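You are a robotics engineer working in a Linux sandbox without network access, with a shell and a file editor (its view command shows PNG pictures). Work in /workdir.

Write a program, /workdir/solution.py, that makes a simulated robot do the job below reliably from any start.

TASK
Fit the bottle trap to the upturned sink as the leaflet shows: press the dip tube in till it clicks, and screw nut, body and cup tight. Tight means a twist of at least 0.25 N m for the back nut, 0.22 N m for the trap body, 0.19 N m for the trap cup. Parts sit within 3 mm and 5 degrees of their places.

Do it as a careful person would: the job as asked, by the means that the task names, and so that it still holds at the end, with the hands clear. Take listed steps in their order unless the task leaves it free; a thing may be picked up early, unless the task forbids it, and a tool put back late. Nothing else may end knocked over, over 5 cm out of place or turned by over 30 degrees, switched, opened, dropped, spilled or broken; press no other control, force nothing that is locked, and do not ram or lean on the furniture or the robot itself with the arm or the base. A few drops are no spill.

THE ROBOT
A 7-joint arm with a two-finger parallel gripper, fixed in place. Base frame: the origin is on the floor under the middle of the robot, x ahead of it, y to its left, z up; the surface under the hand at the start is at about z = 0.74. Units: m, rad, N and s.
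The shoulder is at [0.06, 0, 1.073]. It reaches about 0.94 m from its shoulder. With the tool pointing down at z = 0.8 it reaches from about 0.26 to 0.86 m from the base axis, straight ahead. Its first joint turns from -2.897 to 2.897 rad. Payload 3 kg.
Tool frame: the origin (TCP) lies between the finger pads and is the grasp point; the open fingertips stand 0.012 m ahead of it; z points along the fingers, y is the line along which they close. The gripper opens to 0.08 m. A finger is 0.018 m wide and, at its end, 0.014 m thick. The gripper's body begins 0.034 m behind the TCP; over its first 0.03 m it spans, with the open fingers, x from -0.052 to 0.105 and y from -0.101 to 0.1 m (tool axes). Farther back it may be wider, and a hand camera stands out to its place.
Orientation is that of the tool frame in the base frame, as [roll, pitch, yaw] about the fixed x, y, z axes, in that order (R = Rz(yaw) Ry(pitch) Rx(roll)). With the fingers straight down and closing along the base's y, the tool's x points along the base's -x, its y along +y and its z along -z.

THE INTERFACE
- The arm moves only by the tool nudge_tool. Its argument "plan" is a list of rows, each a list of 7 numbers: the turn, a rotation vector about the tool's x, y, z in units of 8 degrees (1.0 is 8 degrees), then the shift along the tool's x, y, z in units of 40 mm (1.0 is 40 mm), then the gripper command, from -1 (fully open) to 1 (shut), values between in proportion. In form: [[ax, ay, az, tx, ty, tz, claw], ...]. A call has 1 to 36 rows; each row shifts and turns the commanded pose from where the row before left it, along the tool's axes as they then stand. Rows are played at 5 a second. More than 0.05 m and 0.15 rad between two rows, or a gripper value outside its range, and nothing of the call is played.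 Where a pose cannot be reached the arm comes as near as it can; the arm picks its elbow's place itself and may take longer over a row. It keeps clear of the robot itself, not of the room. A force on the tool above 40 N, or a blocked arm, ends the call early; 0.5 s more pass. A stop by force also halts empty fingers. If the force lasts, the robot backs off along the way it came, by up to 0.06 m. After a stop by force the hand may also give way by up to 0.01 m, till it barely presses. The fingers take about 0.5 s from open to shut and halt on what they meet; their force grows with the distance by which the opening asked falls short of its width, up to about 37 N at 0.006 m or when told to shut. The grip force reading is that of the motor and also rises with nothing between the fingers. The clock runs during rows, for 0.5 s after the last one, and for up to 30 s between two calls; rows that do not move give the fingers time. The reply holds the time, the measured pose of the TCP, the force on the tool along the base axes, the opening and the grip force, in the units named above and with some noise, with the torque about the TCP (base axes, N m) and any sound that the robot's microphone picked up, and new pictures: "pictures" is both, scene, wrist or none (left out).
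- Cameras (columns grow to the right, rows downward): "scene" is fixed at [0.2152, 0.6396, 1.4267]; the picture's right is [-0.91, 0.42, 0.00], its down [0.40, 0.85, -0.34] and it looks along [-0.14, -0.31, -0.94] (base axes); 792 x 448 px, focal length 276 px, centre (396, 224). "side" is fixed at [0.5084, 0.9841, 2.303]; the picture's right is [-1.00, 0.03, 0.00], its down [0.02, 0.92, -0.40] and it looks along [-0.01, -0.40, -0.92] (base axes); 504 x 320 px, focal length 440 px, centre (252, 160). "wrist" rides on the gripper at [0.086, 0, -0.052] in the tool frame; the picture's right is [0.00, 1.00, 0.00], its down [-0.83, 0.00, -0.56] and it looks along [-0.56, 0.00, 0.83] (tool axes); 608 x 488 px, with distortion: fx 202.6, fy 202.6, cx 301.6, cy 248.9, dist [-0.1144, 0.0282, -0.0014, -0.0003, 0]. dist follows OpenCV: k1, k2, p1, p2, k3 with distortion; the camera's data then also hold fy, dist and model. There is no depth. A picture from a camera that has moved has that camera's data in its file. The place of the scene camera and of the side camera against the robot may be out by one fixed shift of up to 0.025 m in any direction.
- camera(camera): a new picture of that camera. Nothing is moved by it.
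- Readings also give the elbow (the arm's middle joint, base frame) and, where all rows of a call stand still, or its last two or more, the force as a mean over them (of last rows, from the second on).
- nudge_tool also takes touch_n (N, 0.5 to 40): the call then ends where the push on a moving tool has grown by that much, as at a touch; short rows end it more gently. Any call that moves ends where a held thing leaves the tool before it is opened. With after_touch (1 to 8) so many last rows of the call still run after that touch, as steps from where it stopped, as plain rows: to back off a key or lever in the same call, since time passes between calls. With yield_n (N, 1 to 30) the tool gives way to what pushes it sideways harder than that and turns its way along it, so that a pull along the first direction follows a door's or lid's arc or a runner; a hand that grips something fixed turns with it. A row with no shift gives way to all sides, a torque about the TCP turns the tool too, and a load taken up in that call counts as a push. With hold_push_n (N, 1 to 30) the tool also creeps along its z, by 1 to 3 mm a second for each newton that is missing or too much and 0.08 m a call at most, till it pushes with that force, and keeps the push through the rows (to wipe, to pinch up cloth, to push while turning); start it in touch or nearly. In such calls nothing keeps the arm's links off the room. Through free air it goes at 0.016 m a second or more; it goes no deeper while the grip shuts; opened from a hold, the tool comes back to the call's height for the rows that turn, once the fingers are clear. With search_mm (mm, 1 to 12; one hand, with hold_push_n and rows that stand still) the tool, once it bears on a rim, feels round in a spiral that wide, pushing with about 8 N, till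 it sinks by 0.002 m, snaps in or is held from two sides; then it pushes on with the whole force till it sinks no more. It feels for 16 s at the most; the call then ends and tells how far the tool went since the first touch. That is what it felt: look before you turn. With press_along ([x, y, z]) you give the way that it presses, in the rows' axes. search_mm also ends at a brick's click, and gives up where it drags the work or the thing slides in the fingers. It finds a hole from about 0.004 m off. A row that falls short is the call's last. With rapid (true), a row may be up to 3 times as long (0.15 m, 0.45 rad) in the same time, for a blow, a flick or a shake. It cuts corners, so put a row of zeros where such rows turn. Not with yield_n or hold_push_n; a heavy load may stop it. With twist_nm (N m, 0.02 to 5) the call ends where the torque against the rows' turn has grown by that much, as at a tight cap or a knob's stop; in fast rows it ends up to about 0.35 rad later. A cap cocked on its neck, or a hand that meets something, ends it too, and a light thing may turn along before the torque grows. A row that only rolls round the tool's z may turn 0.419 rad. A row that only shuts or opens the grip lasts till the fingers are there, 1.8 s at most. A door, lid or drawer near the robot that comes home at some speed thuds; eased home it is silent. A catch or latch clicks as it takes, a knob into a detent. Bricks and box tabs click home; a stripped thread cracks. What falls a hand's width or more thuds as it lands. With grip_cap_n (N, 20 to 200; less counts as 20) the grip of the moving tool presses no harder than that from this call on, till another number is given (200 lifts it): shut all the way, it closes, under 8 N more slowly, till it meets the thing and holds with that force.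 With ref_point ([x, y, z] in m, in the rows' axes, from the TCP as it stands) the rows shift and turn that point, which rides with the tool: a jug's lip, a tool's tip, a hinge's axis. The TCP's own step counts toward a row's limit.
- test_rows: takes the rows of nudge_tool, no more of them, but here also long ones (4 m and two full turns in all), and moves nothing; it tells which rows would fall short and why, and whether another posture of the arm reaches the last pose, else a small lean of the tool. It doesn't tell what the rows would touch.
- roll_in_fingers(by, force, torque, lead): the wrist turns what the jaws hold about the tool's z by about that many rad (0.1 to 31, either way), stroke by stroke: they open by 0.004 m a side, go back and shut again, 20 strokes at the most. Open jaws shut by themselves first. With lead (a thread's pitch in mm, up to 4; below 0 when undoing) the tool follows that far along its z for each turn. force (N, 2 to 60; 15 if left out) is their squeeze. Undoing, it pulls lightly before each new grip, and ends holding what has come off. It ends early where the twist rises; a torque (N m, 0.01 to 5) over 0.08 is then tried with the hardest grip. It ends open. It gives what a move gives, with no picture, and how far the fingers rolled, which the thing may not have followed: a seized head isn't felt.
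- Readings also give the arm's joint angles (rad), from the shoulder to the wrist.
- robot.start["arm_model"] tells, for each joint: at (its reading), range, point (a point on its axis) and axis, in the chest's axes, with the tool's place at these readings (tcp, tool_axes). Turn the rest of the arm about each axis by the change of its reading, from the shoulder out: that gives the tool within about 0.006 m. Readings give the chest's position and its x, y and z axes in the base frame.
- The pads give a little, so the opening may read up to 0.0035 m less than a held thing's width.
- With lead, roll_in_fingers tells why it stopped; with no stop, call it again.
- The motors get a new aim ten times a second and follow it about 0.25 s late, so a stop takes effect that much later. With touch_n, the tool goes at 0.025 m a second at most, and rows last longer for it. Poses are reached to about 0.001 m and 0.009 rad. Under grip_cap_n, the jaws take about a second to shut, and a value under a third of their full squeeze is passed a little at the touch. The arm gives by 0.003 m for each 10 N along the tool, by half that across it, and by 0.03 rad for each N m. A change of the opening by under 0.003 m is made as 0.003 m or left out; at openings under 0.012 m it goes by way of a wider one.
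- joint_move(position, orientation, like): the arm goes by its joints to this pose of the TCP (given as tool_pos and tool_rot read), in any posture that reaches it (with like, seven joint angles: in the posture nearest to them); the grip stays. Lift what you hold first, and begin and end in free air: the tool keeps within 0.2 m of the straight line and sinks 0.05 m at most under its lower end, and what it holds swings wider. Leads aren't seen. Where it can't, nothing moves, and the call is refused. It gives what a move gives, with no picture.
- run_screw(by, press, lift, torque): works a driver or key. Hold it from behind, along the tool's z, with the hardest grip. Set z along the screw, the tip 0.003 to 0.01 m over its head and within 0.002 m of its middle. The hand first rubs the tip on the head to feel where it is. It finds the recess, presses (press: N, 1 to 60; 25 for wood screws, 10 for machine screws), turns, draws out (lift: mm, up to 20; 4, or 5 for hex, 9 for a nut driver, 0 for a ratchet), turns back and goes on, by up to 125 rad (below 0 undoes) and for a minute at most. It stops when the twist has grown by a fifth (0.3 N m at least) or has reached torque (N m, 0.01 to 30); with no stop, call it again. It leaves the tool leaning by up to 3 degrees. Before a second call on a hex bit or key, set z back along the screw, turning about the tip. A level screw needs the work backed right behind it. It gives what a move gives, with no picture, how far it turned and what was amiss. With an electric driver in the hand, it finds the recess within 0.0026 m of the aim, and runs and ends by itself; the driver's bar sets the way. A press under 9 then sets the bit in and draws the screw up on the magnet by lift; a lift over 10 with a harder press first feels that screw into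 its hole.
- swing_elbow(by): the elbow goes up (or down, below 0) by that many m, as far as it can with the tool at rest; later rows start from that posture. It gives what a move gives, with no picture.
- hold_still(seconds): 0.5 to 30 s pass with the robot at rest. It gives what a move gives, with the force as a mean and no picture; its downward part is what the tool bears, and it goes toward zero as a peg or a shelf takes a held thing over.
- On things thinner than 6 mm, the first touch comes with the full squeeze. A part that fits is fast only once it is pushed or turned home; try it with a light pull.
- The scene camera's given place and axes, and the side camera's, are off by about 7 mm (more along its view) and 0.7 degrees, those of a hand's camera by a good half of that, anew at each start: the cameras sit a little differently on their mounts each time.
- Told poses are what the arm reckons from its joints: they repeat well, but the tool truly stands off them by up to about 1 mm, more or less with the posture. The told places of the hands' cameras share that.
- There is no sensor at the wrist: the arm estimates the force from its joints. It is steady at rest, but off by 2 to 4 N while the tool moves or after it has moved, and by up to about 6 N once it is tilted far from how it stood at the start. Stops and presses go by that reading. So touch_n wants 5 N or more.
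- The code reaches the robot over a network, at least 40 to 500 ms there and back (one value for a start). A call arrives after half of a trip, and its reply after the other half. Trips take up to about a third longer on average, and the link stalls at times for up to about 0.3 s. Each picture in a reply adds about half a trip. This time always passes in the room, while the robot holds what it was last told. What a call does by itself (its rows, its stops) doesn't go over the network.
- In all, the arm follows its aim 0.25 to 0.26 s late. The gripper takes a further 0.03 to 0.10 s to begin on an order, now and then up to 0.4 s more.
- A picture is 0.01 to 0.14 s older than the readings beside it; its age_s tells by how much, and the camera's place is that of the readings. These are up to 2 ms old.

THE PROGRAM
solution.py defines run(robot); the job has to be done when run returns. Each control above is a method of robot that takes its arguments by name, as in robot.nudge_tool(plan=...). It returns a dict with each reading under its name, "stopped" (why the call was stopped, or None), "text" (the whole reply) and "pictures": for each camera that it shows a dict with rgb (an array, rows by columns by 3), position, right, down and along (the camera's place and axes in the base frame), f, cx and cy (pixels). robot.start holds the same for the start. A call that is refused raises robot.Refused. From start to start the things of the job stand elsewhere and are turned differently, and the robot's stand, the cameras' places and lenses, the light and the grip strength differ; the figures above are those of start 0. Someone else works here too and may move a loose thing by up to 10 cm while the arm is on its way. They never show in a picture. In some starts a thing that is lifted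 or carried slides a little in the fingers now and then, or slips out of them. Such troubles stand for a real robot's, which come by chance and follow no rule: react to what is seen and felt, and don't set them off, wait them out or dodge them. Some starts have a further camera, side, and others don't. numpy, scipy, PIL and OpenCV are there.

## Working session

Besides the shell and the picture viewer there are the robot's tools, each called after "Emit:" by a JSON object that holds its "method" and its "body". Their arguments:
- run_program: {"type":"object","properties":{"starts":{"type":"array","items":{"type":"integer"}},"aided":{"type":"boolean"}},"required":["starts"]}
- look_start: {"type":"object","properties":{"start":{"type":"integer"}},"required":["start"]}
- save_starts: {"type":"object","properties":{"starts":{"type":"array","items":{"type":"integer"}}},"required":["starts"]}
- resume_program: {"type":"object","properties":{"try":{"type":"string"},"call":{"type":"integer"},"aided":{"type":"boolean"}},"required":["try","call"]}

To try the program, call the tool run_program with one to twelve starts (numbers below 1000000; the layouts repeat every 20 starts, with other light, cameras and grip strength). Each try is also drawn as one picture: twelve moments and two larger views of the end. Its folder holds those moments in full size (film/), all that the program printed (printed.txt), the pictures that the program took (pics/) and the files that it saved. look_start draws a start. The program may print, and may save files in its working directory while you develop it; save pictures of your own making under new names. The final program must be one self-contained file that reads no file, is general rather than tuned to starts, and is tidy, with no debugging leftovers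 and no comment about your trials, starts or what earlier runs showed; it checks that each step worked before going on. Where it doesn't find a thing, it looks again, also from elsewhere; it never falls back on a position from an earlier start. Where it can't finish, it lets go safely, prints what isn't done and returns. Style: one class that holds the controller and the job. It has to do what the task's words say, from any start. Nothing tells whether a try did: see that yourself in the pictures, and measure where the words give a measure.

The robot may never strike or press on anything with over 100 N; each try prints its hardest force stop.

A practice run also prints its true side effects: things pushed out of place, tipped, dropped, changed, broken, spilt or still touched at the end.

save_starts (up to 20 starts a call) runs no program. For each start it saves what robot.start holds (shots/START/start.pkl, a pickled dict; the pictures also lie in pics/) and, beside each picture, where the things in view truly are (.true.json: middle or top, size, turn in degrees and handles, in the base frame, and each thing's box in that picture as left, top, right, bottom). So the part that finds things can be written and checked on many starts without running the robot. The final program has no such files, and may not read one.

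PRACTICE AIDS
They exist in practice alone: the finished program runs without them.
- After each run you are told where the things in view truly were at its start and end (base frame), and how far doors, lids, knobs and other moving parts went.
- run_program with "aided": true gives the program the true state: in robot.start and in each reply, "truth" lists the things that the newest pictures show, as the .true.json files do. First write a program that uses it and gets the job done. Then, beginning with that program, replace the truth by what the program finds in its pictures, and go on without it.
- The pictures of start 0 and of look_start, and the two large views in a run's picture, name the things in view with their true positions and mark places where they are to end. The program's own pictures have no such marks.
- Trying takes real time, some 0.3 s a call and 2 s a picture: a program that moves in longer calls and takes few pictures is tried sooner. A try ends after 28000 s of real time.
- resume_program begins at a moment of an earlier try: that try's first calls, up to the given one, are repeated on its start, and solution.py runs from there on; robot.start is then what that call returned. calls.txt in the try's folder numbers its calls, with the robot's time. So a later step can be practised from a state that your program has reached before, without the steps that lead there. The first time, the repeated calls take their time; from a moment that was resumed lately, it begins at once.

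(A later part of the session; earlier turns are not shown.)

```bash
cd /workdir; ls; wc -l src/*.py; cat src/10_head.py src/20_init.py
```

```text
dev
pics
runs
shots
solution.py
src
start0
  280 src/10_head.py
   33 src/20_init.py
  162 src/30_pictures.py
  148 src/40_finding.py
  150 src/50_arm.py
  163 src/60_looking.py
  231 src/70_handling.py
  278 src/80_job.py
    4 src/90_run.py
 1449 total
"""Fits the bottle trap to the upturned sink, guided by the wrist camera and by touch."""
from functools import lru_cache
from types import SimpleNamespace

import cv2
import numpy as np
from scipy import ndimage
from scipy.spatial.transform import Rotation

MM = 0.001
DEG = np.pi / 180
X, Y, Z = np.eye(3)
TABLE = 0.74
BOARD = 0.752

# Turned parts: closed (radius, height) outlines in mm, the way up in which they are fitted.
OUTLINES = {
    'sink': [(0, 0), (129.7, 0), (129.7, 3), (119, 4), (114, 35), (105.3, 56), (93, 69), (75, 78), (45, 84), (37, 88),
             (21, 88), (21, 133.5), (16.2, 134), (16.2, 90), (0, 90)],
    'seal': [(23.2, 0), (27.6, 0), (29, 1.5), (29, 3.5), (27.6, 5), (23.2, 5), (21.8, 3.5), (21.8, 1.5)],
    'washer': [(21.7, 0), (28, 0), (28, 3.5), (21.7, 3.5)],
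    'nut': [(21.2, 0), (28, 0), (28, 2), (24, 2), (24, 14), (21.2, 14)],
    'gasket': [(11.5, 0), (15.5, 0), (16, 7.5), (20, 7.5), (20, 11), (11.5, 11)],
    'body': [(21.5, 0), (26.8, 0), (27.5, 1), (27.5, 20), (26.8, 21), (22.5, 21), (22.5, 26), (26.2, 32), (26.2, 79),
             (28.3, 79), (28.3, 82.5), (22.8, 82.5), (22.8, 95), (21.9, 96), (18.7, 96), (18.7, 45), (13.7, 45),
             (13.7, 26), (10, 26), (10, 17), (21.5, 17)],
    'tube': [(10.5, 0), (11.5, 0), (13, 1.5), (13, 98), (10.5, 98)],
    'cup': [(23, 0), (29, 0), (29, 19), (27.1, 19), (27.1, 45), (25.5, 49.5), (23, 52), (19, 53), (0, 53), (0, 50),
            (23, 50)],
}
HEXAGON = [(19, 2), (25.5, 2), (25.5, 14), (19, 14)]
OUTLET = [(13, 20), (16, 20), (16, 39), (20.5, 39), (20.5, 55), (16, 55), (16, 45), (13, 45)]
OUTLET_HEIGHT = 56 * MM
PARTS = ('seal', 'washer', 'nut', 'gasket', 'body', 'tube', 'cup')
BOARDS = ('ring board', 'peg board')

# How far a fit may shift and turn a thing that stands on a level.
SLIDING = (0.01, 0.01, 1e-5, 1e-5, 1e-5, 1e-5)
SWIVELLING = (0.01, 0.01, 1e-5, 1e-5, 1e-5, 0.1)

# The agreement with the pictures from which a thing counts as seen.
SURE = {'sink': 0.35, 'seal': 0.5, 'washer': 0.5, 'nut': 0.45, 'gasket': 0.5, 'body': 0.3, 'tube': 0.28, 'cup': 0.35}

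# Lightness, red and blue tint of each thing (log units), how much these vary, and the radius (mm) of its patch.
LOOKS = {
    'sink': ((-1.6, 0, 0), (0.5, 0.2, 0.2), 12),
    'seal': ((-0.9, 0, 0), (0.3, 0.1, 0.1), 24),
    'washer': ((-0.35, -0.24, 0.35), (0.4, 0.15, 0.18), 24),
    'nut': ((-0.3, 0.17, -0.5), (0.6, 0.12, 0.13), 24),
    'gasket': ((-0.5, 0.75, -0.07), (0.4, 0.25, 0.15), 16),
    'body': ((0.35, -0.01, -0.02), (0.2, 0.07, 0.07), 26),
    'tube': ((-0.2, -0.04, 0.04), (0.18, 0.05, 0.045), 13),
    'cup': ((0.35, -0.01, -0.02), (0.2, 0.07, 0.07), 22),
}

# Width at the grip, opening asked to hold it, and how low on the part the fingers may reach (mm, best first).
GRIPS = {
    'seal': (58, 44, (-5.5, -2.5, 0.8)),
    'washer': (56, 50, (-3.5, -1.5, 0.8)),
    'nut': (51, 0, (3,)),
    'gasket': (40, 30, (4,)),
    'body': (45.6, 0, (84,)),
    'tube': (26, 0, (75,)),
    'cup': (54.2, 0, (21,)),
}

# Height of each part's bottom over the table (mm): where it meets a rim, where it has found its way, and at home.
HEIGHTS = {
    'seal': (134, 134, 88),
    'washer': (134, 98, 93),
    'nut': (134, 106, 97),
    'gasket': (134, 132.5, 127),
    'body': (138, 130, 121),
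    'tube': (217, 149, 147),
    'cup': (217, 212.5, 202.5),
}
SOFT = ('seal', 'gasket')
THREADED = ('nut', 'body', 'cup')
STROKE = 4 * np.pi / 3
APPROACH = 36 * MM

# Height and width (mm) at which a lying part may be taken square to its axis.
ACROSS = {'body': ((92.7, 45.6), (10.5, 55)), 'tube': ((49, 26), (32, 26), (66, 26), (14, 26), (84, 26))}

# For each kind of grasp, on the tube or not: the best slant and all that will do (degrees).
SLANTS = {
    ('axial', False): (0, (0, 10, -10, 20, -20, 30, -30)),
    ('slanted', False): (58, (40, 46, 52, 58, 64, -40, -46, -52, -58, -64)),
    ('slanted', True): (63, (48, 53, 58, 63, 68, 73)),
}


def unit(v):
    return v / np.maximum(np.linalg.norm(v, axis=-1, keepdims=True), 1e-12)


def turn(vector):
    return Rotation.from_rotvec(vector).as_matrix()


def turn_of(R):
    return Rotation.from_matrix(R).as_rotvec()


def axes(z, x):
    """The rotation with the given z axis and its x axis as near as may be to x."""
    z = unit(np.asarray(z, float))
    x = unit(x - z * (z @ x))
    return np.column_stack([x, np.cross(z, x), z])


def pose(p=(0, 0, 0), R=np.eye(3)):
    T = np.eye(4)
    T[:3, :3], T[:3, 3] = R, p
    return T


def shifted(T, by):
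    return pose(T[:3, 3] + by, T[:3, :3])


def place(T, points):
    return points @ T[:3, :3].T + T[:3, 3]


def local(T, points):
    return (points - T[:3, 3]) @ T[:3, :3]


def heading(angle):
    return np.array([np.cos(angle), np.sin(angle), 0.0])


def bearing(v):
    return np.arctan2(v[1], v[0])


def tilt_of(T):
    return np.arccos(np.clip(T[2, 2], -1, 1))


def level_grid(half, step):
    line = np.arange(-half, half + step / 2, step)
    return np.stack(np.broadcast_arrays(line, line[:, None], 0), -1).reshape(-1, 3)


def sample(image, uv):
    """Interpolated values of an image at an array of (column, row) places."""
    flat = uv.reshape(-1, 2).astype(np.float32)
    rows = np.resize(flat, (-(-len(flat) // 1000), 1000, 2))
    values = cv2.remap(image, rows, None, cv2.INTER_LINEAR)
    return values.reshape((-1,) + image.shape[2:])[:len(flat)].reshape(uv.shape[:-1] + image.shape[2:])


def lathe(outline, facets=48, frame=np.eye(4)):
    """A solid turned from an outline: its edges (point, tangent, two normals), skin points and distance function."""
    corners = np.array(outline, float) * MM
    sides = np.roll(corners, -1, 0) - corners
    normals = unit(sides[:, ::-1] * [1, -1])
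    pitch = 2 * np.pi / facets
    cell = 0.25 * MM if corners.max() < 0.11 else 0.5 * MM
    pad = 10 * MM
    low, high = np.array([-pad, corners[:, 1].min() - pad]), corners.max(0) + pad
    inside = np.zeros(np.ceil((high - low) / cell).astype(int)[::-1] + 1, np.uint8)
    for mirror in (1, -1):
        cv2.fillPoly(inside, [np.round((corners * [mirror, 1] - low) / cell).astype(np.int32)], 1)
    table = (ndimage.distance_transform_edt(1 - inside) - ndimage.distance_transform_edt(inside) + inside) * cell

    def spin(rz, angle):
        return np.stack(np.broadcast_arrays(rz[0] * np.cos(angle), rz[0] * np.sin(angle), rz[1]), -1)

    def distance(points):
        p = local(frame, points)
        r = np.hypot(p[..., 0], p[..., 1])
        if facets < 12:
            r = r * np.cos((np.arctan2(p[..., 1], p[..., 0]) + pitch / 2) % pitch - pitch / 2)
        rc, zc = np.minimum(r, high[0]), np.clip(p[..., 2], low[1], high[1])
        beyond = np.hypot(r - rc, p[..., 2] - zc)
        near = table[((zc - low[1]) / cell + 0.5).astype(int), ((rc - low[0]) / cell + 0.5).astype(int)]
        return np.where(beyond > 0, np.hypot(r - rc + pad * (r > rc), np.abs(p[..., 2] - zc) + pad * (p[..., 2] != zc)),
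                        near).clip(near)

    edges, skin = [], []
    around = (np.arange(48) + 0.5) * np.pi / 24
    facing = np.round(around / pitch) * pitch if facets < 12 else around
    seams = (np.arange(facets) + 0.5) * pitch
    for corner, side, normal, before in zip(corners, sides, normals, np.roll(normals, 1, 0)):
        if corner[0] > 0:
            edges.append(np.stack([spin((corner[0] / np.cos(around - facing), corner[1]), around),
                                   spin((1, 0), facing + np.pi / 2), spin(before, facing), spin(normal, facing)], 1))
        count = int(np.ceil(np.linalg.norm(side) / (3.5 * MM)))
        for k in range(count):
            r, z = corner + side * (k + 0.5) / count
            if r > 0:
                points = spin((r / np.cos(pitch / 2), z), seams)
                skin.append(points)
                if abs(side[1]) > 1.9 * MM:
                    edges.append(np.stack([points, spin(unit(side), seams), spin(normal, seams - pitch / 2),
                                           spin(normal, seams + pitch / 2)], 1))
    edges = np.concatenate(edges) @ frame[:3, :3].T
    edges[:, 0] += frame[:3, 3]
    return SimpleNamespace(edges=edges, skin=place(frame, np.concatenate(skin)), distance=distance)


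def block(low, high, frame=np.eye(4), spacing=8 * MM):
    """A box between two corners given in mm, described like a turned solid."""
    low, high = np.array(low) * MM, np.array(high) * MM
    centre, half = (low + high) / 2, (high - low) / 2

    def distance(points):
        q = np.abs(local(frame, points) - centre) - half
        return np.linalg.norm(np.maximum(q, 0), axis=-1) + np.minimum(q.max(-1), 0)

    edges = []
    for i in range(3):
        t, u, v = np.roll(np.eye(3), -i, 0)
        count = int(np.ceil(2 * half[i] / spacing))
        edges += [[centre + half * (t * ((2 * k + 1) / count - 1) + a * u + b * v), t, a * u, b * v]
                  for a in (-1, 1) for b in (-1, 1) for k in range(count)]
    edges = np.array(edges) @ frame[:3, :3].T
    edges[:, 0] += frame[:3, 3]
    grid = np.stack(np.meshgrid(*[np.linspace(-1, 1, int(np.ceil(2 * h / spacing)) + 1) for h in half]), -1)
    skin = centre + half * grid[np.abs(grid).max(-1) == 1]
    return SimpleNamespace(edges=edges, skin=place(frame, skin), distance=distance)


def union(*solids):
    """Several solids as one shape, with the ball that holds it."""
    def distance(points):
        return np.min([solid.distance(points) for solid in solids], 0)

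    edges = np.concatenate([solid.edges for solid in solids])
    skin = np.concatenate([solid.skin for solid in solids])
    centre = (skin.min(0) + skin.max(0)) / 2
    return SimpleNamespace(edges=edges[distance(edges[:, 0]) > -0.6 * MM], skin=skin[distance(skin) > -0.6 * MM],
                           distance=distance, centre=centre, radius=np.linalg.norm(skin - centre, axis=1).max())


def squashed(shape, across):
    """A rubber part as the fingers make it: narrower along y, and longer along x."""
    scale = np.array([1 + 0.55 * (1 - across), across, 1])
    edges = np.concatenate([shape.edges[:, :1] * scale, unit(shape.edges[:, 1:2] * scale),
                            unit(shape.edges[:, 2:] / scale)], 1)
    return SimpleNamespace(edges=edges, skin=shape.skin * scale, distance=lambda p: shape.distance(p / scale),
                           centre=shape.centre, radius=shape.radius * scale[0])


def build_shapes():
    solids = {name: [lathe(outline)] for name, outline in OUTLINES.items()}
    solids['nut'].append(lathe(HEXAGON, facets=6))
    solids['body'].append(lathe(OUTLET, frame=pose(OUTLET_HEIGHT * Z, axes(X, Y))))
    board = block((-130, -145, 0), (130, 145, 12))
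    solids['ring board'] = [board] + [block((x - 4, -20, 12), (x + 4, 50, 20)) for x in (-73, -37, 37, 73)]
    solids['peg board'] = [board, lathe([(0, 12), (9, 12), (9, 42), (0, 42)], frame=pose((-0.07, 0.11, 0)))]
    card = block((-210, 0, 0), (210, 2, 305), pose(-96 * MM * Y, turn(-30 * DEG * X)), 15 * MM)
    prop = block((-205, 40, 0), (205, 97, 180), spacing=20 * MM)
    prop.edges = prop.edges[:0]
    solids['leaflet'] = [card, prop]
    shapes = {name: union(*parts) for name, parts in solids.items()}
    shapes['held seal'], shapes['held gasket'] = squashed(shapes['seal'], 0.8), squashed(shapes['gasket'], 0.82)
    return shapes


@lru_cache(maxsize=64)
def hand_skin(opening):
    """Points on the hand in the tool frame, and the room that each needs."""
    outline = np.array([(12, -18), (0, -10), (0, 12), (14, 12), (14, -2), (25, -18), (25, -34)])
    side = np.concatenate([np.linspace(a, b, int(np.linalg.norm(b - a) / 4) + 1, endpoint=False)
                           for a, b in zip(outline, outline[1:])]) * MM
    fingers = np.array([(x * MM, way * (opening / 2 + y), z)
                        for way in (-1, 1) for x in (-9, -4.5, 0, 4.5, 9) for y, z in side])
    return np.concatenate([fingers, PALM]), np.r_[np.zeros(len(fingers)), np.full(len(PALM), 3 * MM)]


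PROBES = [radius * MM * heading(2 * np.pi * k / count)
          for radius, count in ((0, 1), (0.9, 6), (1.8, 10), (2.7, 12)) for k in range(count)]
TUBE_FLIP = pose(98 * MM * Z, turn(np.pi * Y))
PALM = block((-52, -101, -106), (105, 101, -34), spacing=13 * MM).skin



class TrapFitter:
    """The controller (pictures, arm and hand) and the job."""

    def __init__(self, robot):
        self.robot = robot
        self.reading = robot.start
        self.sounds = ''
        self.opening = self.reading['opening']
        self.shapes = build_shapes()
        self.things = {}
        self.stacked = []
        self.done = []
        self.held = None
        self.load = None
        self.overview = []
        self.chamfers = [None, None]
        self.told_mount = np.linalg.inv(self.tool) @ self.camera_pose(robot.start['pictures']['wrist'])
        self.mount = self.told_mount.copy()

        arm, chest = robot.start['arm_model'], np.array(robot.start['chest position'])
        self.joint_zero = np.array(arm['at'])
        self.joint_low, self.joint_high = np.array(arm['range']).T
        self.joint_points, self.joint_axes = arm['point'] + chest, unit(np.array(arm['axis']))
        self.tool_zero = pose(arm['tcp'] + chest, Rotation.from_matrix(np.array(arm['tool_axes']).T).as_matrix())

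    @property
    def tool(self):
        return pose(self.reading['tool_pos'], Rotation.from_euler('xyz', self.reading['tool_rot']).as_matrix())

    @property
    def joints(self):
        return np.array(self.reading['joint angles'])
```

```bash
cd /workdir; cat src/30_pictures.py src/40_finding.py
```

```text
    # ------------------------------------------------------------------ pictures

    @staticmethod
    def camera_pose(picture):
        return pose(picture['position'], Rotation.from_matrix(
            np.column_stack([picture['right'], picture['down'], picture['along']])).as_matrix())

    def develop(self, picture):
        """A wrist picture as lightness and two tints (the grey palm being neutral), with the run of its edges."""
        level = picture['rgb'].astype(np.float32) + 12
        split = np.array([[1 / 3, 1, 0], [1 / 3, -1, -1], [1 / 3, 0, 1]], np.float32)
        tint, plain = np.log(level) @ split, level @ split
        smooth = np.dstack([cv2.GaussianBlur(plain[..., 0], (0, 0), 0.6), 1.5 * cv2.GaussianBlur(plain[..., 1:], (0, 0), 1.0)])
        around = cv2.GaussianBlur(plain[..., 0], (0, 0), 10)[..., None]
        du, dv = (cv2.Scharr(smooth, -1, i, 1 - i) / 32 / around for i in (1, 0))
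        power = (du * du + dv * dv).sum(-1)
        floor = max(6 * float(np.median(power)), 1e-4)
        grain = np.dstack([(du * du - dv * dv).sum(-1), 2 * (du * dv).sum(-1)]) / (power + floor)[..., None]
        palm = np.median(tint[-40:, 150:-150].reshape(-1, 3), 0)
        tint -= [np.median(tint[:-130, :, 0]), palm[1], palm[2]]
        return SimpleNamespace(tool=self.camera_pose(picture) @ np.linalg.inv(self.told_mount),
                               opening=self.reading['opening'], tint=cv2.GaussianBlur(tint, (0, 0), 0.9),
                               slopes=np.dstack([du, dv]), floor=np.sqrt(floor),
                               warmth=(level[..., 0] - level[..., 2]), grain=grain, haze=cv2.GaussianBlur(grain, (0, 0), 1.5),
                               lens={key: picture[key] for key in ('f', 'fy', 'cx', 'cy', 'dist')})

    def project(self, view, points):
        p = local(view.tool @ self.mount, points)
        depth = np.maximum(p[..., 2], 1e-3)
        x, y = np.clip(p[..., 0] / depth, -9, 9), np.clip(p[..., 1] / depth, -9, 9)
        k1, k2, p1, p2, k3 = view.lens['dist']
        r2 = x * x + y * y
        gain = 1 + r2 * (k1 + r2 * (k2 + r2 * k3))
        return np.stack([view.lens['cx'] + view.lens['f'] * (x * gain + 2 * p1 * x * y + p2 * (r2 + 2 * x * x)),
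                         view.lens['cy'] + view.lens['fy'] * (y * gain + p1 * (r2 + 2 * y * y) + 2 * p2 * x * y)], -1)

    def in_sight(self, view, points):
        """Which points lie within the picture and are not behind the palm or a finger."""
        uv = self.project(view, points)
        seen = (uv > 6).all(-1) & (uv < np.array(view.tint.shape[1::-1]) - 7).all(-1)
        p, eye = local(view.tool, points), self.mount[:3, 3]
        for x in (11 * MM, 0, -11 * MM):
            share = (eye[0] - x) / np.maximum(eye[0] - p[..., 0], 1e-6)
            hit = eye + (p - eye) * share[..., None]
            out, z = np.abs(hit[..., 1]) - view.opening / 2, hit[..., 2]
            finger = (z < 14 * MM) & (out > -1.5 * MM) & (out < np.interp(z, (-0.018, 0), (0.028, 0.016)))
            seen &= ~((share < 1) & (finger | (z < -26 * MM)))
        return seen

    def gap(self, points, names, within=np.inf, floor=TABLE):
        """The distance of points from the table and from the named things, exact up to `within`."""
        gap = points[..., 2] - floor
        for name in names:
            shape, p = self.shapes[name], local(self.things[name], points)
            near = np.linalg.norm(p - shape.centre, axis=-1) < shape.radius + within
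            if near.any():
                gap[near] = np.minimum(gap[near], shape.distance(p[near]))
        return gap

    def others(self, *names):
        return [name for name in self.things if name not in names]

    def unhidden(self, view, points, hiders):
        """Which points are not behind the named things."""
        if not hiders:
            return np.ones(len(points), bool)
        sight = unit((view.tool @ self.mount)[:3, 3] - points)
        return self.gap(points[:, None] + sight[:, None] * np.arange(2, 100, 3)[:, None] * MM, hiders, 0).min(1) > 0

    def contour(self, view, name, T, hiders=()):
        """The visible outline and creases of a thing at pose T.

        Returns points, tangents, whether each is outline, and how many there would be with nothing in the way.
        """
        shape, eye = self.shapes[name], (view.tool @ self.mount)[:3, 3]
        edges = shape.edges
        sight = unit(local(T, eye) - edges[:, 0])
        first, second = (edges[:, 2] * sight).sum(1), (edges[:, 3] * sight).sum(1)
        outline = first * second < 0
        keep = outline | ((first > 0) & (second > 0) & ((edges[:, 2] * edges[:, 3]).sum(1) < 0.6))
        edges, sight, outline = edges[keep], sight[keep], outline[keep]
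        reach = np.linspace(0.05, 1, 28) ** 1.7 * min(2 * shape.radius, 0.12)
        rays = (edges[:, 0] + 0.3 * MM * (edges[:, 2] + edges[:, 3]))[:, None] + sight[:, None] * reach[:, None]
        points = place(T, edges[:, 0])
        clear = shape.distance(rays).min(1) > -0.1 * MM
        keep = clear & self.in_sight(view, points) & self.unhidden(view, points, hiders)
        return points[keep], edges[keep, 1] @ T[:3, :3].T, outline[keep], clear.sum()

    def trace(self, view, points, tangents):
        """Where contour points fall in a picture, and the contour's normals there."""
        uv = self.project(view, points)
        along = unit(self.project(view, points + 0.1 * MM * tangents) - uv)
        return uv, along[..., ::-1] * [1, -1]

    def agreement(self, grain, uv, normals):
        """From -1 to 1 for each contour point: how well an edge of the picture runs along it."""
        value = sample(grain, uv)
        return (value[..., 0] * (normals[..., 0] ** 2 - normals[..., 1] ** 2)
                + value[..., 1] * 2 * normals[..., 0] * normals[..., 1])

    def score(self, name, T, views, hiders=(), showing=0.75):
        """The mean agreement of a thing's contour with the pictures, less where under a given share of it shows."""
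        total = seen = whole = 0
        for view in views:
            points, tangents, _, count = self.contour(view, name, T, hiders)
            seen, whole = seen + len(points), whole + count
            if len(points):
                total += self.agreement(view.grain, *self.trace(view, points, tangents)).sum()
        return total / max(seen, showing * whole, 30)

    def edge_offsets(self, view, points, tangents, spread):
        """Seeks the picture's edge across each contour point.

        Returns the way (px per m) in which the point moves across its contour, the edge's offset (px) and a weight.
        """
        uv, normals = self.trace(view, points, tangents)
        across = unit(np.cross(points - (view.tool @ self.mount)[:3, 3], tangents))
        gain = ((self.project(view, points + 0.1 * MM * across) - uv) * normals).sum(1) / (0.1 * MM)
        steps = np.arange(-np.ceil(4 * spread) - 1, np.ceil(4 * spread) + 2) / 2
        line = uv[:, None] + normals[:, None] * steps[:, None]
        du, dv = sample(view.slopes[..., :3], line), sample(view.slopes[..., 3:], line)
        nu, nv = normals[:, 0, None, None], normals[:, 1, None, None]
        slope = np.linalg.norm(du * nu + dv * nv, axis=-1)
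        clean = np.maximum(slope ** 2 - ((du * nv - dv * nu) ** 2).sum(-1), 0)
        left, mid, right = slope[:, :-2], slope[:, 1:-1], slope[:, 2:]
        strength = clean[:, 1:-1] / (mid ** 2 + 2 * view.floor ** 2) * ((mid >= left) & (mid > right))
        rows, best = np.arange(len(uv)), np.argmax(strength * np.sqrt(mid) * np.exp(-0.5 * (steps[1:-1] / spread) ** 2), 1)
        left, mid, right = left[rows, best], mid[rows, best], right[rows, best]
        offset = steps[1:-1][best] + np.clip(0.25 * (right - left) / (2 * mid - left - right + 1e-9), -0.25, 0.25)
        return across * gain[:, None], offset, strength[rows, best]

    def fit(self, name, T, views, leeway, hiders=(), spreads=(4, 3, 2, 1.5, 1, 1), calibrate=False):
        """Draws a thing's pose onto the pictures' edges. leeway: how far it may shift and turn along x, y, z."""
        start, centre = T, self.shapes[name].centre
        prior = 1 / np.r_[leeway, [5 * MM] * 3, [0.4 * DEG] * 3][:12 if calibrate else 6]
        for spread in spreads:
            pivot, rows, offsets, weights = place(T, centre), [], [], []
            for view in views:
                points, tangents, outline, _ = self.contour(view, name, T, hiders)
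                if len(points):
                    way, offset, weight = self.edge_offsets(view, points, tangents, spread)
                    eye = view.tool @ self.mount
                    rows.append(np.hstack([way, np.cross(points - pivot, way), -way @ eye[:3, :3],
                                           -np.cross(points - eye[:3, 3], way) @ eye[:3, :3]])[:, :len(prior)])
                    offsets.append(offset)
                    weights.append(weight * np.where(outline, 1, 0.6))
            if not rows:
                break
            rows, offsets, weights = np.concatenate(rows), np.concatenate(offsets), np.concatenate(weights)
            drift = np.linalg.inv(self.told_mount) @ self.mount
            moved = np.r_[pivot - place(start, centre), turn_of(T[:3, :3] @ start[:3, :3].T),
                          drift[:3, 3], turn_of(drift[:3, :3])][:len(prior)]
            step = np.zeros(len(prior))
            for scale in (1.5, 1, 0.7, 0.5, 0.5):
                w = weights / (1 + ((offsets - rows @ step) / (scale * spread)) ** 2) ** 2
                step = np.linalg.solve((rows.T * w) @ rows + np.diag(prior ** 2), (rows.T * w) @ offsets - prior ** 2 * moved)
            R = turn(step[3:6]) @ T[:3, :3]
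            T = pose(pivot + step[:3] - R @ centre, R)
            if calibrate:
                self.mount = self.mount @ pose(step[6:9], turn(step[9:]))
        return T


    # ------------------------------------------------------------------ finding things

    def chart(self, views, centre, half, height):
        """The pictures' tints laid onto a level plane around a centre, known things left out."""
        line = np.arange(-half, half, 3 * MM)
        cells = np.stack(np.broadcast_arrays(centre[0] + line, centre[1] + line[:, None], height), -1)
        total, count = np.zeros(cells.shape, np.float32), np.zeros(cells.shape[:2], np.float32)
        for view in views:
            free = np.ones(view.tint.shape[:2], np.float32)
            for name in self.others(*BOARDS):
                skin = place(self.things[name], self.shapes[name].skin[::3])
                skin = skin[local(view.tool @ self.mount, skin)[:, 2] > 0.02]
                if len(skin):
                    outline = np.clip(self.project(view, skin), -300, 900).astype(np.int32)
                    cv2.fillConvexPoly(free, cv2.convexHull(outline), 0)
            uv = self.project(view, cells)
            weight = sample(free, uv) * self.in_sight(view, cells)
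            weight /= (np.linalg.norm(cells - (view.tool @ self.mount)[:3, 3], axis=-1) / 0.3) ** 6
            total += sample(view.tint, uv) * weight[..., None]
            count += weight
        return cells, total / np.maximum(count, 1e-9)[..., None], count > 1e-9

    @staticmethod
    def likeness(name, tint):
        usual, spread, _ = LOOKS[name]
        return np.exp(-0.5 * (((tint - usual) / spread) ** 2).sum(-1))

    def patches(self, name, views, centre, half):
        """Places that have the colour of a thing, the likeliest first."""
        height = TABLE + 134 * MM if name == 'sink' else BOARD + min(self.shapes[name].centre[2], 20 * MM)
        cells, tint, seen = self.chart(views, centre, half, height)
        grey = np.clip(tint[..., 0] * 60 + 128, 0, 255).astype(np.uint8)
        tint[..., 0] -= (cv2.medianBlur(grey, 51) - 128.0) / 60 * (name != 'sink')
        like, size = self.likeness(name, tint) * seen, LOOKS[name][2] / 3
        like = ndimage.gaussian_filter(like, 0.8 * size) - 0.7 * ndimage.gaussian_filter(like, 2.2 * size)
        peaks = (like == ndimage.maximum_filter(like, 15)) & (like > 0.02)
        return cells[peaks][np.argsort(-like[peaks])]

    @staticmethod
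    def attitudes(name):
        """The ways in which a part may be turned at rest, in groups."""
        def spun(R, count, span=2 * np.pi):
            return [turn(Z * span * k / count) @ R for k in range(count)]

        def leaning(ways, angle):
            return ways + [turn(heading(k * np.pi / 4) * angle * DEG) @ R for k in range(8) for R in ways]

        upright, flipped, lying = np.eye(3), turn(np.pi * X), turn(np.pi / 2 * X)
        if name == 'nut':
            return [leaning(spun(R, 3, np.pi / 3), 20) for R in (upright, flipped)]
        if name == 'gasket':
            return [leaning([R], 22) for R in (upright, flipped)]
        if name == 'body':
            return [spun(lying, 30) + spun(lying.T, 30), spun(upright, 18) + spun(flipped, 12)]
        if name == 'tube':
            return [spun(lying, 24, np.pi) + [upright]]
        if name == 'cup':
            return [[upright], [flipped], spun(lying, 18)]
        return [leaning([upright], 15)]

    def resting(self, name, R, spot):
        """The pose of a thing that is turned by R and has been let down onto the boards or the table at a spot."""
        shape = self.shapes[name]
        T = pose(spot * [1, 1, 0] - R @ shape.centre * [1, 1, 0], R)
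        skin = place(T, shape.skin[::3])
        support = np.full(len(skin), TABLE)
        for board in set(BOARDS) & set(self.things):
            over = (np.abs(local(self.things[board], skin)[:, :2]) < (0.128, 0.143)).all(1)
            support[over] = BOARD if name in PARTS else TABLE
        return shifted(T, Z * (support - skin[:, 2]).max())

    def sweep(self, name, views, guesses, shifts, hiders=()):
        """Tries each guessed pose at all shifts and returns them at their best places, the best first."""
        found = []
        for T in guesses:
            total = np.zeros(len(shifts))
            for view in views:
                points, tangents, _, count = self.contour(view, name, T, hiders)
                some = np.linspace(0, len(points) - 1, min(len(points), 70)).astype(int)
                if len(points) > max(0.12 * count, 10):
                    _, normals = self.trace(view, points[some], tangents[some])
                    total += self.agreement(view.haze, self.project(view, points[some] + shifts[:, None]), normals).mean(1)
            found.append((total.max(), shifted(T, shifts[total.argmax()])))
        return [T for _, T in sorted(found, key=lambda item: -item[0])]

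    def colour_share(self, name, T, views, hiders=()):
        """How much of a part's visible skin has the part's tint."""
        shape, shares = self.shapes[name], [0.0]
        skin = shape.skin[::max(len(shape.skin) // 300, 1)]
        for view in views:
            sight = unit(local(T, (view.tool @ self.mount)[:3, 3]) - skin)
            rays = skin[:, None] + sight[:, None] * np.geomspace(1.5 * MM, 2 * shape.radius, 16)[:, None]
            points = place(T, skin[shape.distance(rays).min(1) > 0.5 * MM])
            points = points[self.in_sight(view, points) & self.unhidden(view, points, hiders)]
            if len(points) > 10:
                off = (sample(view.tint, self.project(view, points)) - LOOKS[name][0]) / LOOKS[name][1]
                shares.append(np.mean(np.linalg.norm(off * [0.5, 1, 1], axis=1) < 2))
        return max(shares)

    def merit(self, name, T, views, showing=0.75):
        """How well a part at pose T explains the pictures, by edges and colour, and fits among the other things."""
        others = self.others(name, self.held)
        sunk = -self.gap(place(T, self.shapes[name].skin[::5]), others, 0).min()
        unusual = name in ('nut', 'gasket', 'cup') and T[2, 2] < 0
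        return (self.score(name, T, views, others, showing) * min(self.colour_share(name, T, views, others) / 0.6, 1)
                * np.interp(sunk, (4 * MM, 12 * MM), (1, 0.3)) * (0.9 if unusual else 1))

    def match(self, name, views, spot, half):
        """The best pose of a loose part near a spot, with its merit."""
        guesses = [self.things[name]] * (name in self.things)
        for group in self.attitudes(name):
            guesses += self.sweep(name, views, [self.resting(name, R, spot) for R in group], level_grid(half, 3 * MM))[:3]
        poses = [self.fit(name, T, views, [6 * MM] * 3 + [0.2] * 3, self.others(name, *BOARDS)) for T in guesses]
        return max(((self.merit(name, T, views), T) for T in poses), key=lambda item: item[0])

    def candidates(self, name, views, centre, half):
        """Poses that a loose part may have anywhere in a region, with their merits, the best first."""
        found = []
        for spot in self.patches(name, views, centre, half)[:12 if name == 'tube' else 5]:
            found.append(self.match(name, views, spot, 36 * MM if name in ('body', 'tube') else 18 * MM))
            if found[-1][0] > SURE[name] + 0.22:
                break
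        return sorted(found, key=lambda item: -item[0])

    def seek(self, name, views, centre, half):
        return next(iter(self.candidates(name, views, centre, half)), (0, None))

    def spot_sink(self, view):
        """The sink's best pose in one picture of the table, found by its dark bore, with its score."""
        best = (0, None)
        for spot in self.patches('sink', [view], view.tool[:3, 3], 0.6)[:8]:
            T = self.sweep('sink', [view], [pose([*spot[:2], TABLE])], level_grid(15 * MM, 3 * MM))[0]
            T = self.fit('sink', T, [view], SLIDING)
            best = max(best, (self.score('sink', T, [view]), T), key=lambda item: item[0])
        return best

    def spot_furniture(self, views):
        """Finds the boards on both sides of the sink and the leaflet behind it."""
        sink = self.things['sink'][:3, 3]
        row = bearing(sink) - np.pi / 2
        for name, sides in (('ring board', (np.pi, 0)), ('peg board', (0, np.pi)), ('leaflet', (np.pi / 2,))):
            guesses = [pose(sink + 0.33 * heading(row + side), turn(Z * (row + yaw)))
                       for side in sides for yaw in np.arange(-36, 37, 4) * DEG]
            poses = [self.fit(name, T, views, SWIVELLING, ['sink'])
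                     for T in self.sweep(name, views, guesses, level_grid(0.16, 8 * MM))[:6]]
            poses = [T for T in poses if all(np.linalg.norm((T - other)[:3, 3]) > 0.2 for other in self.things.values())]
            self.things[name] = max(poses, key=lambda T: self.score(name, T, views, ['sink']))
```

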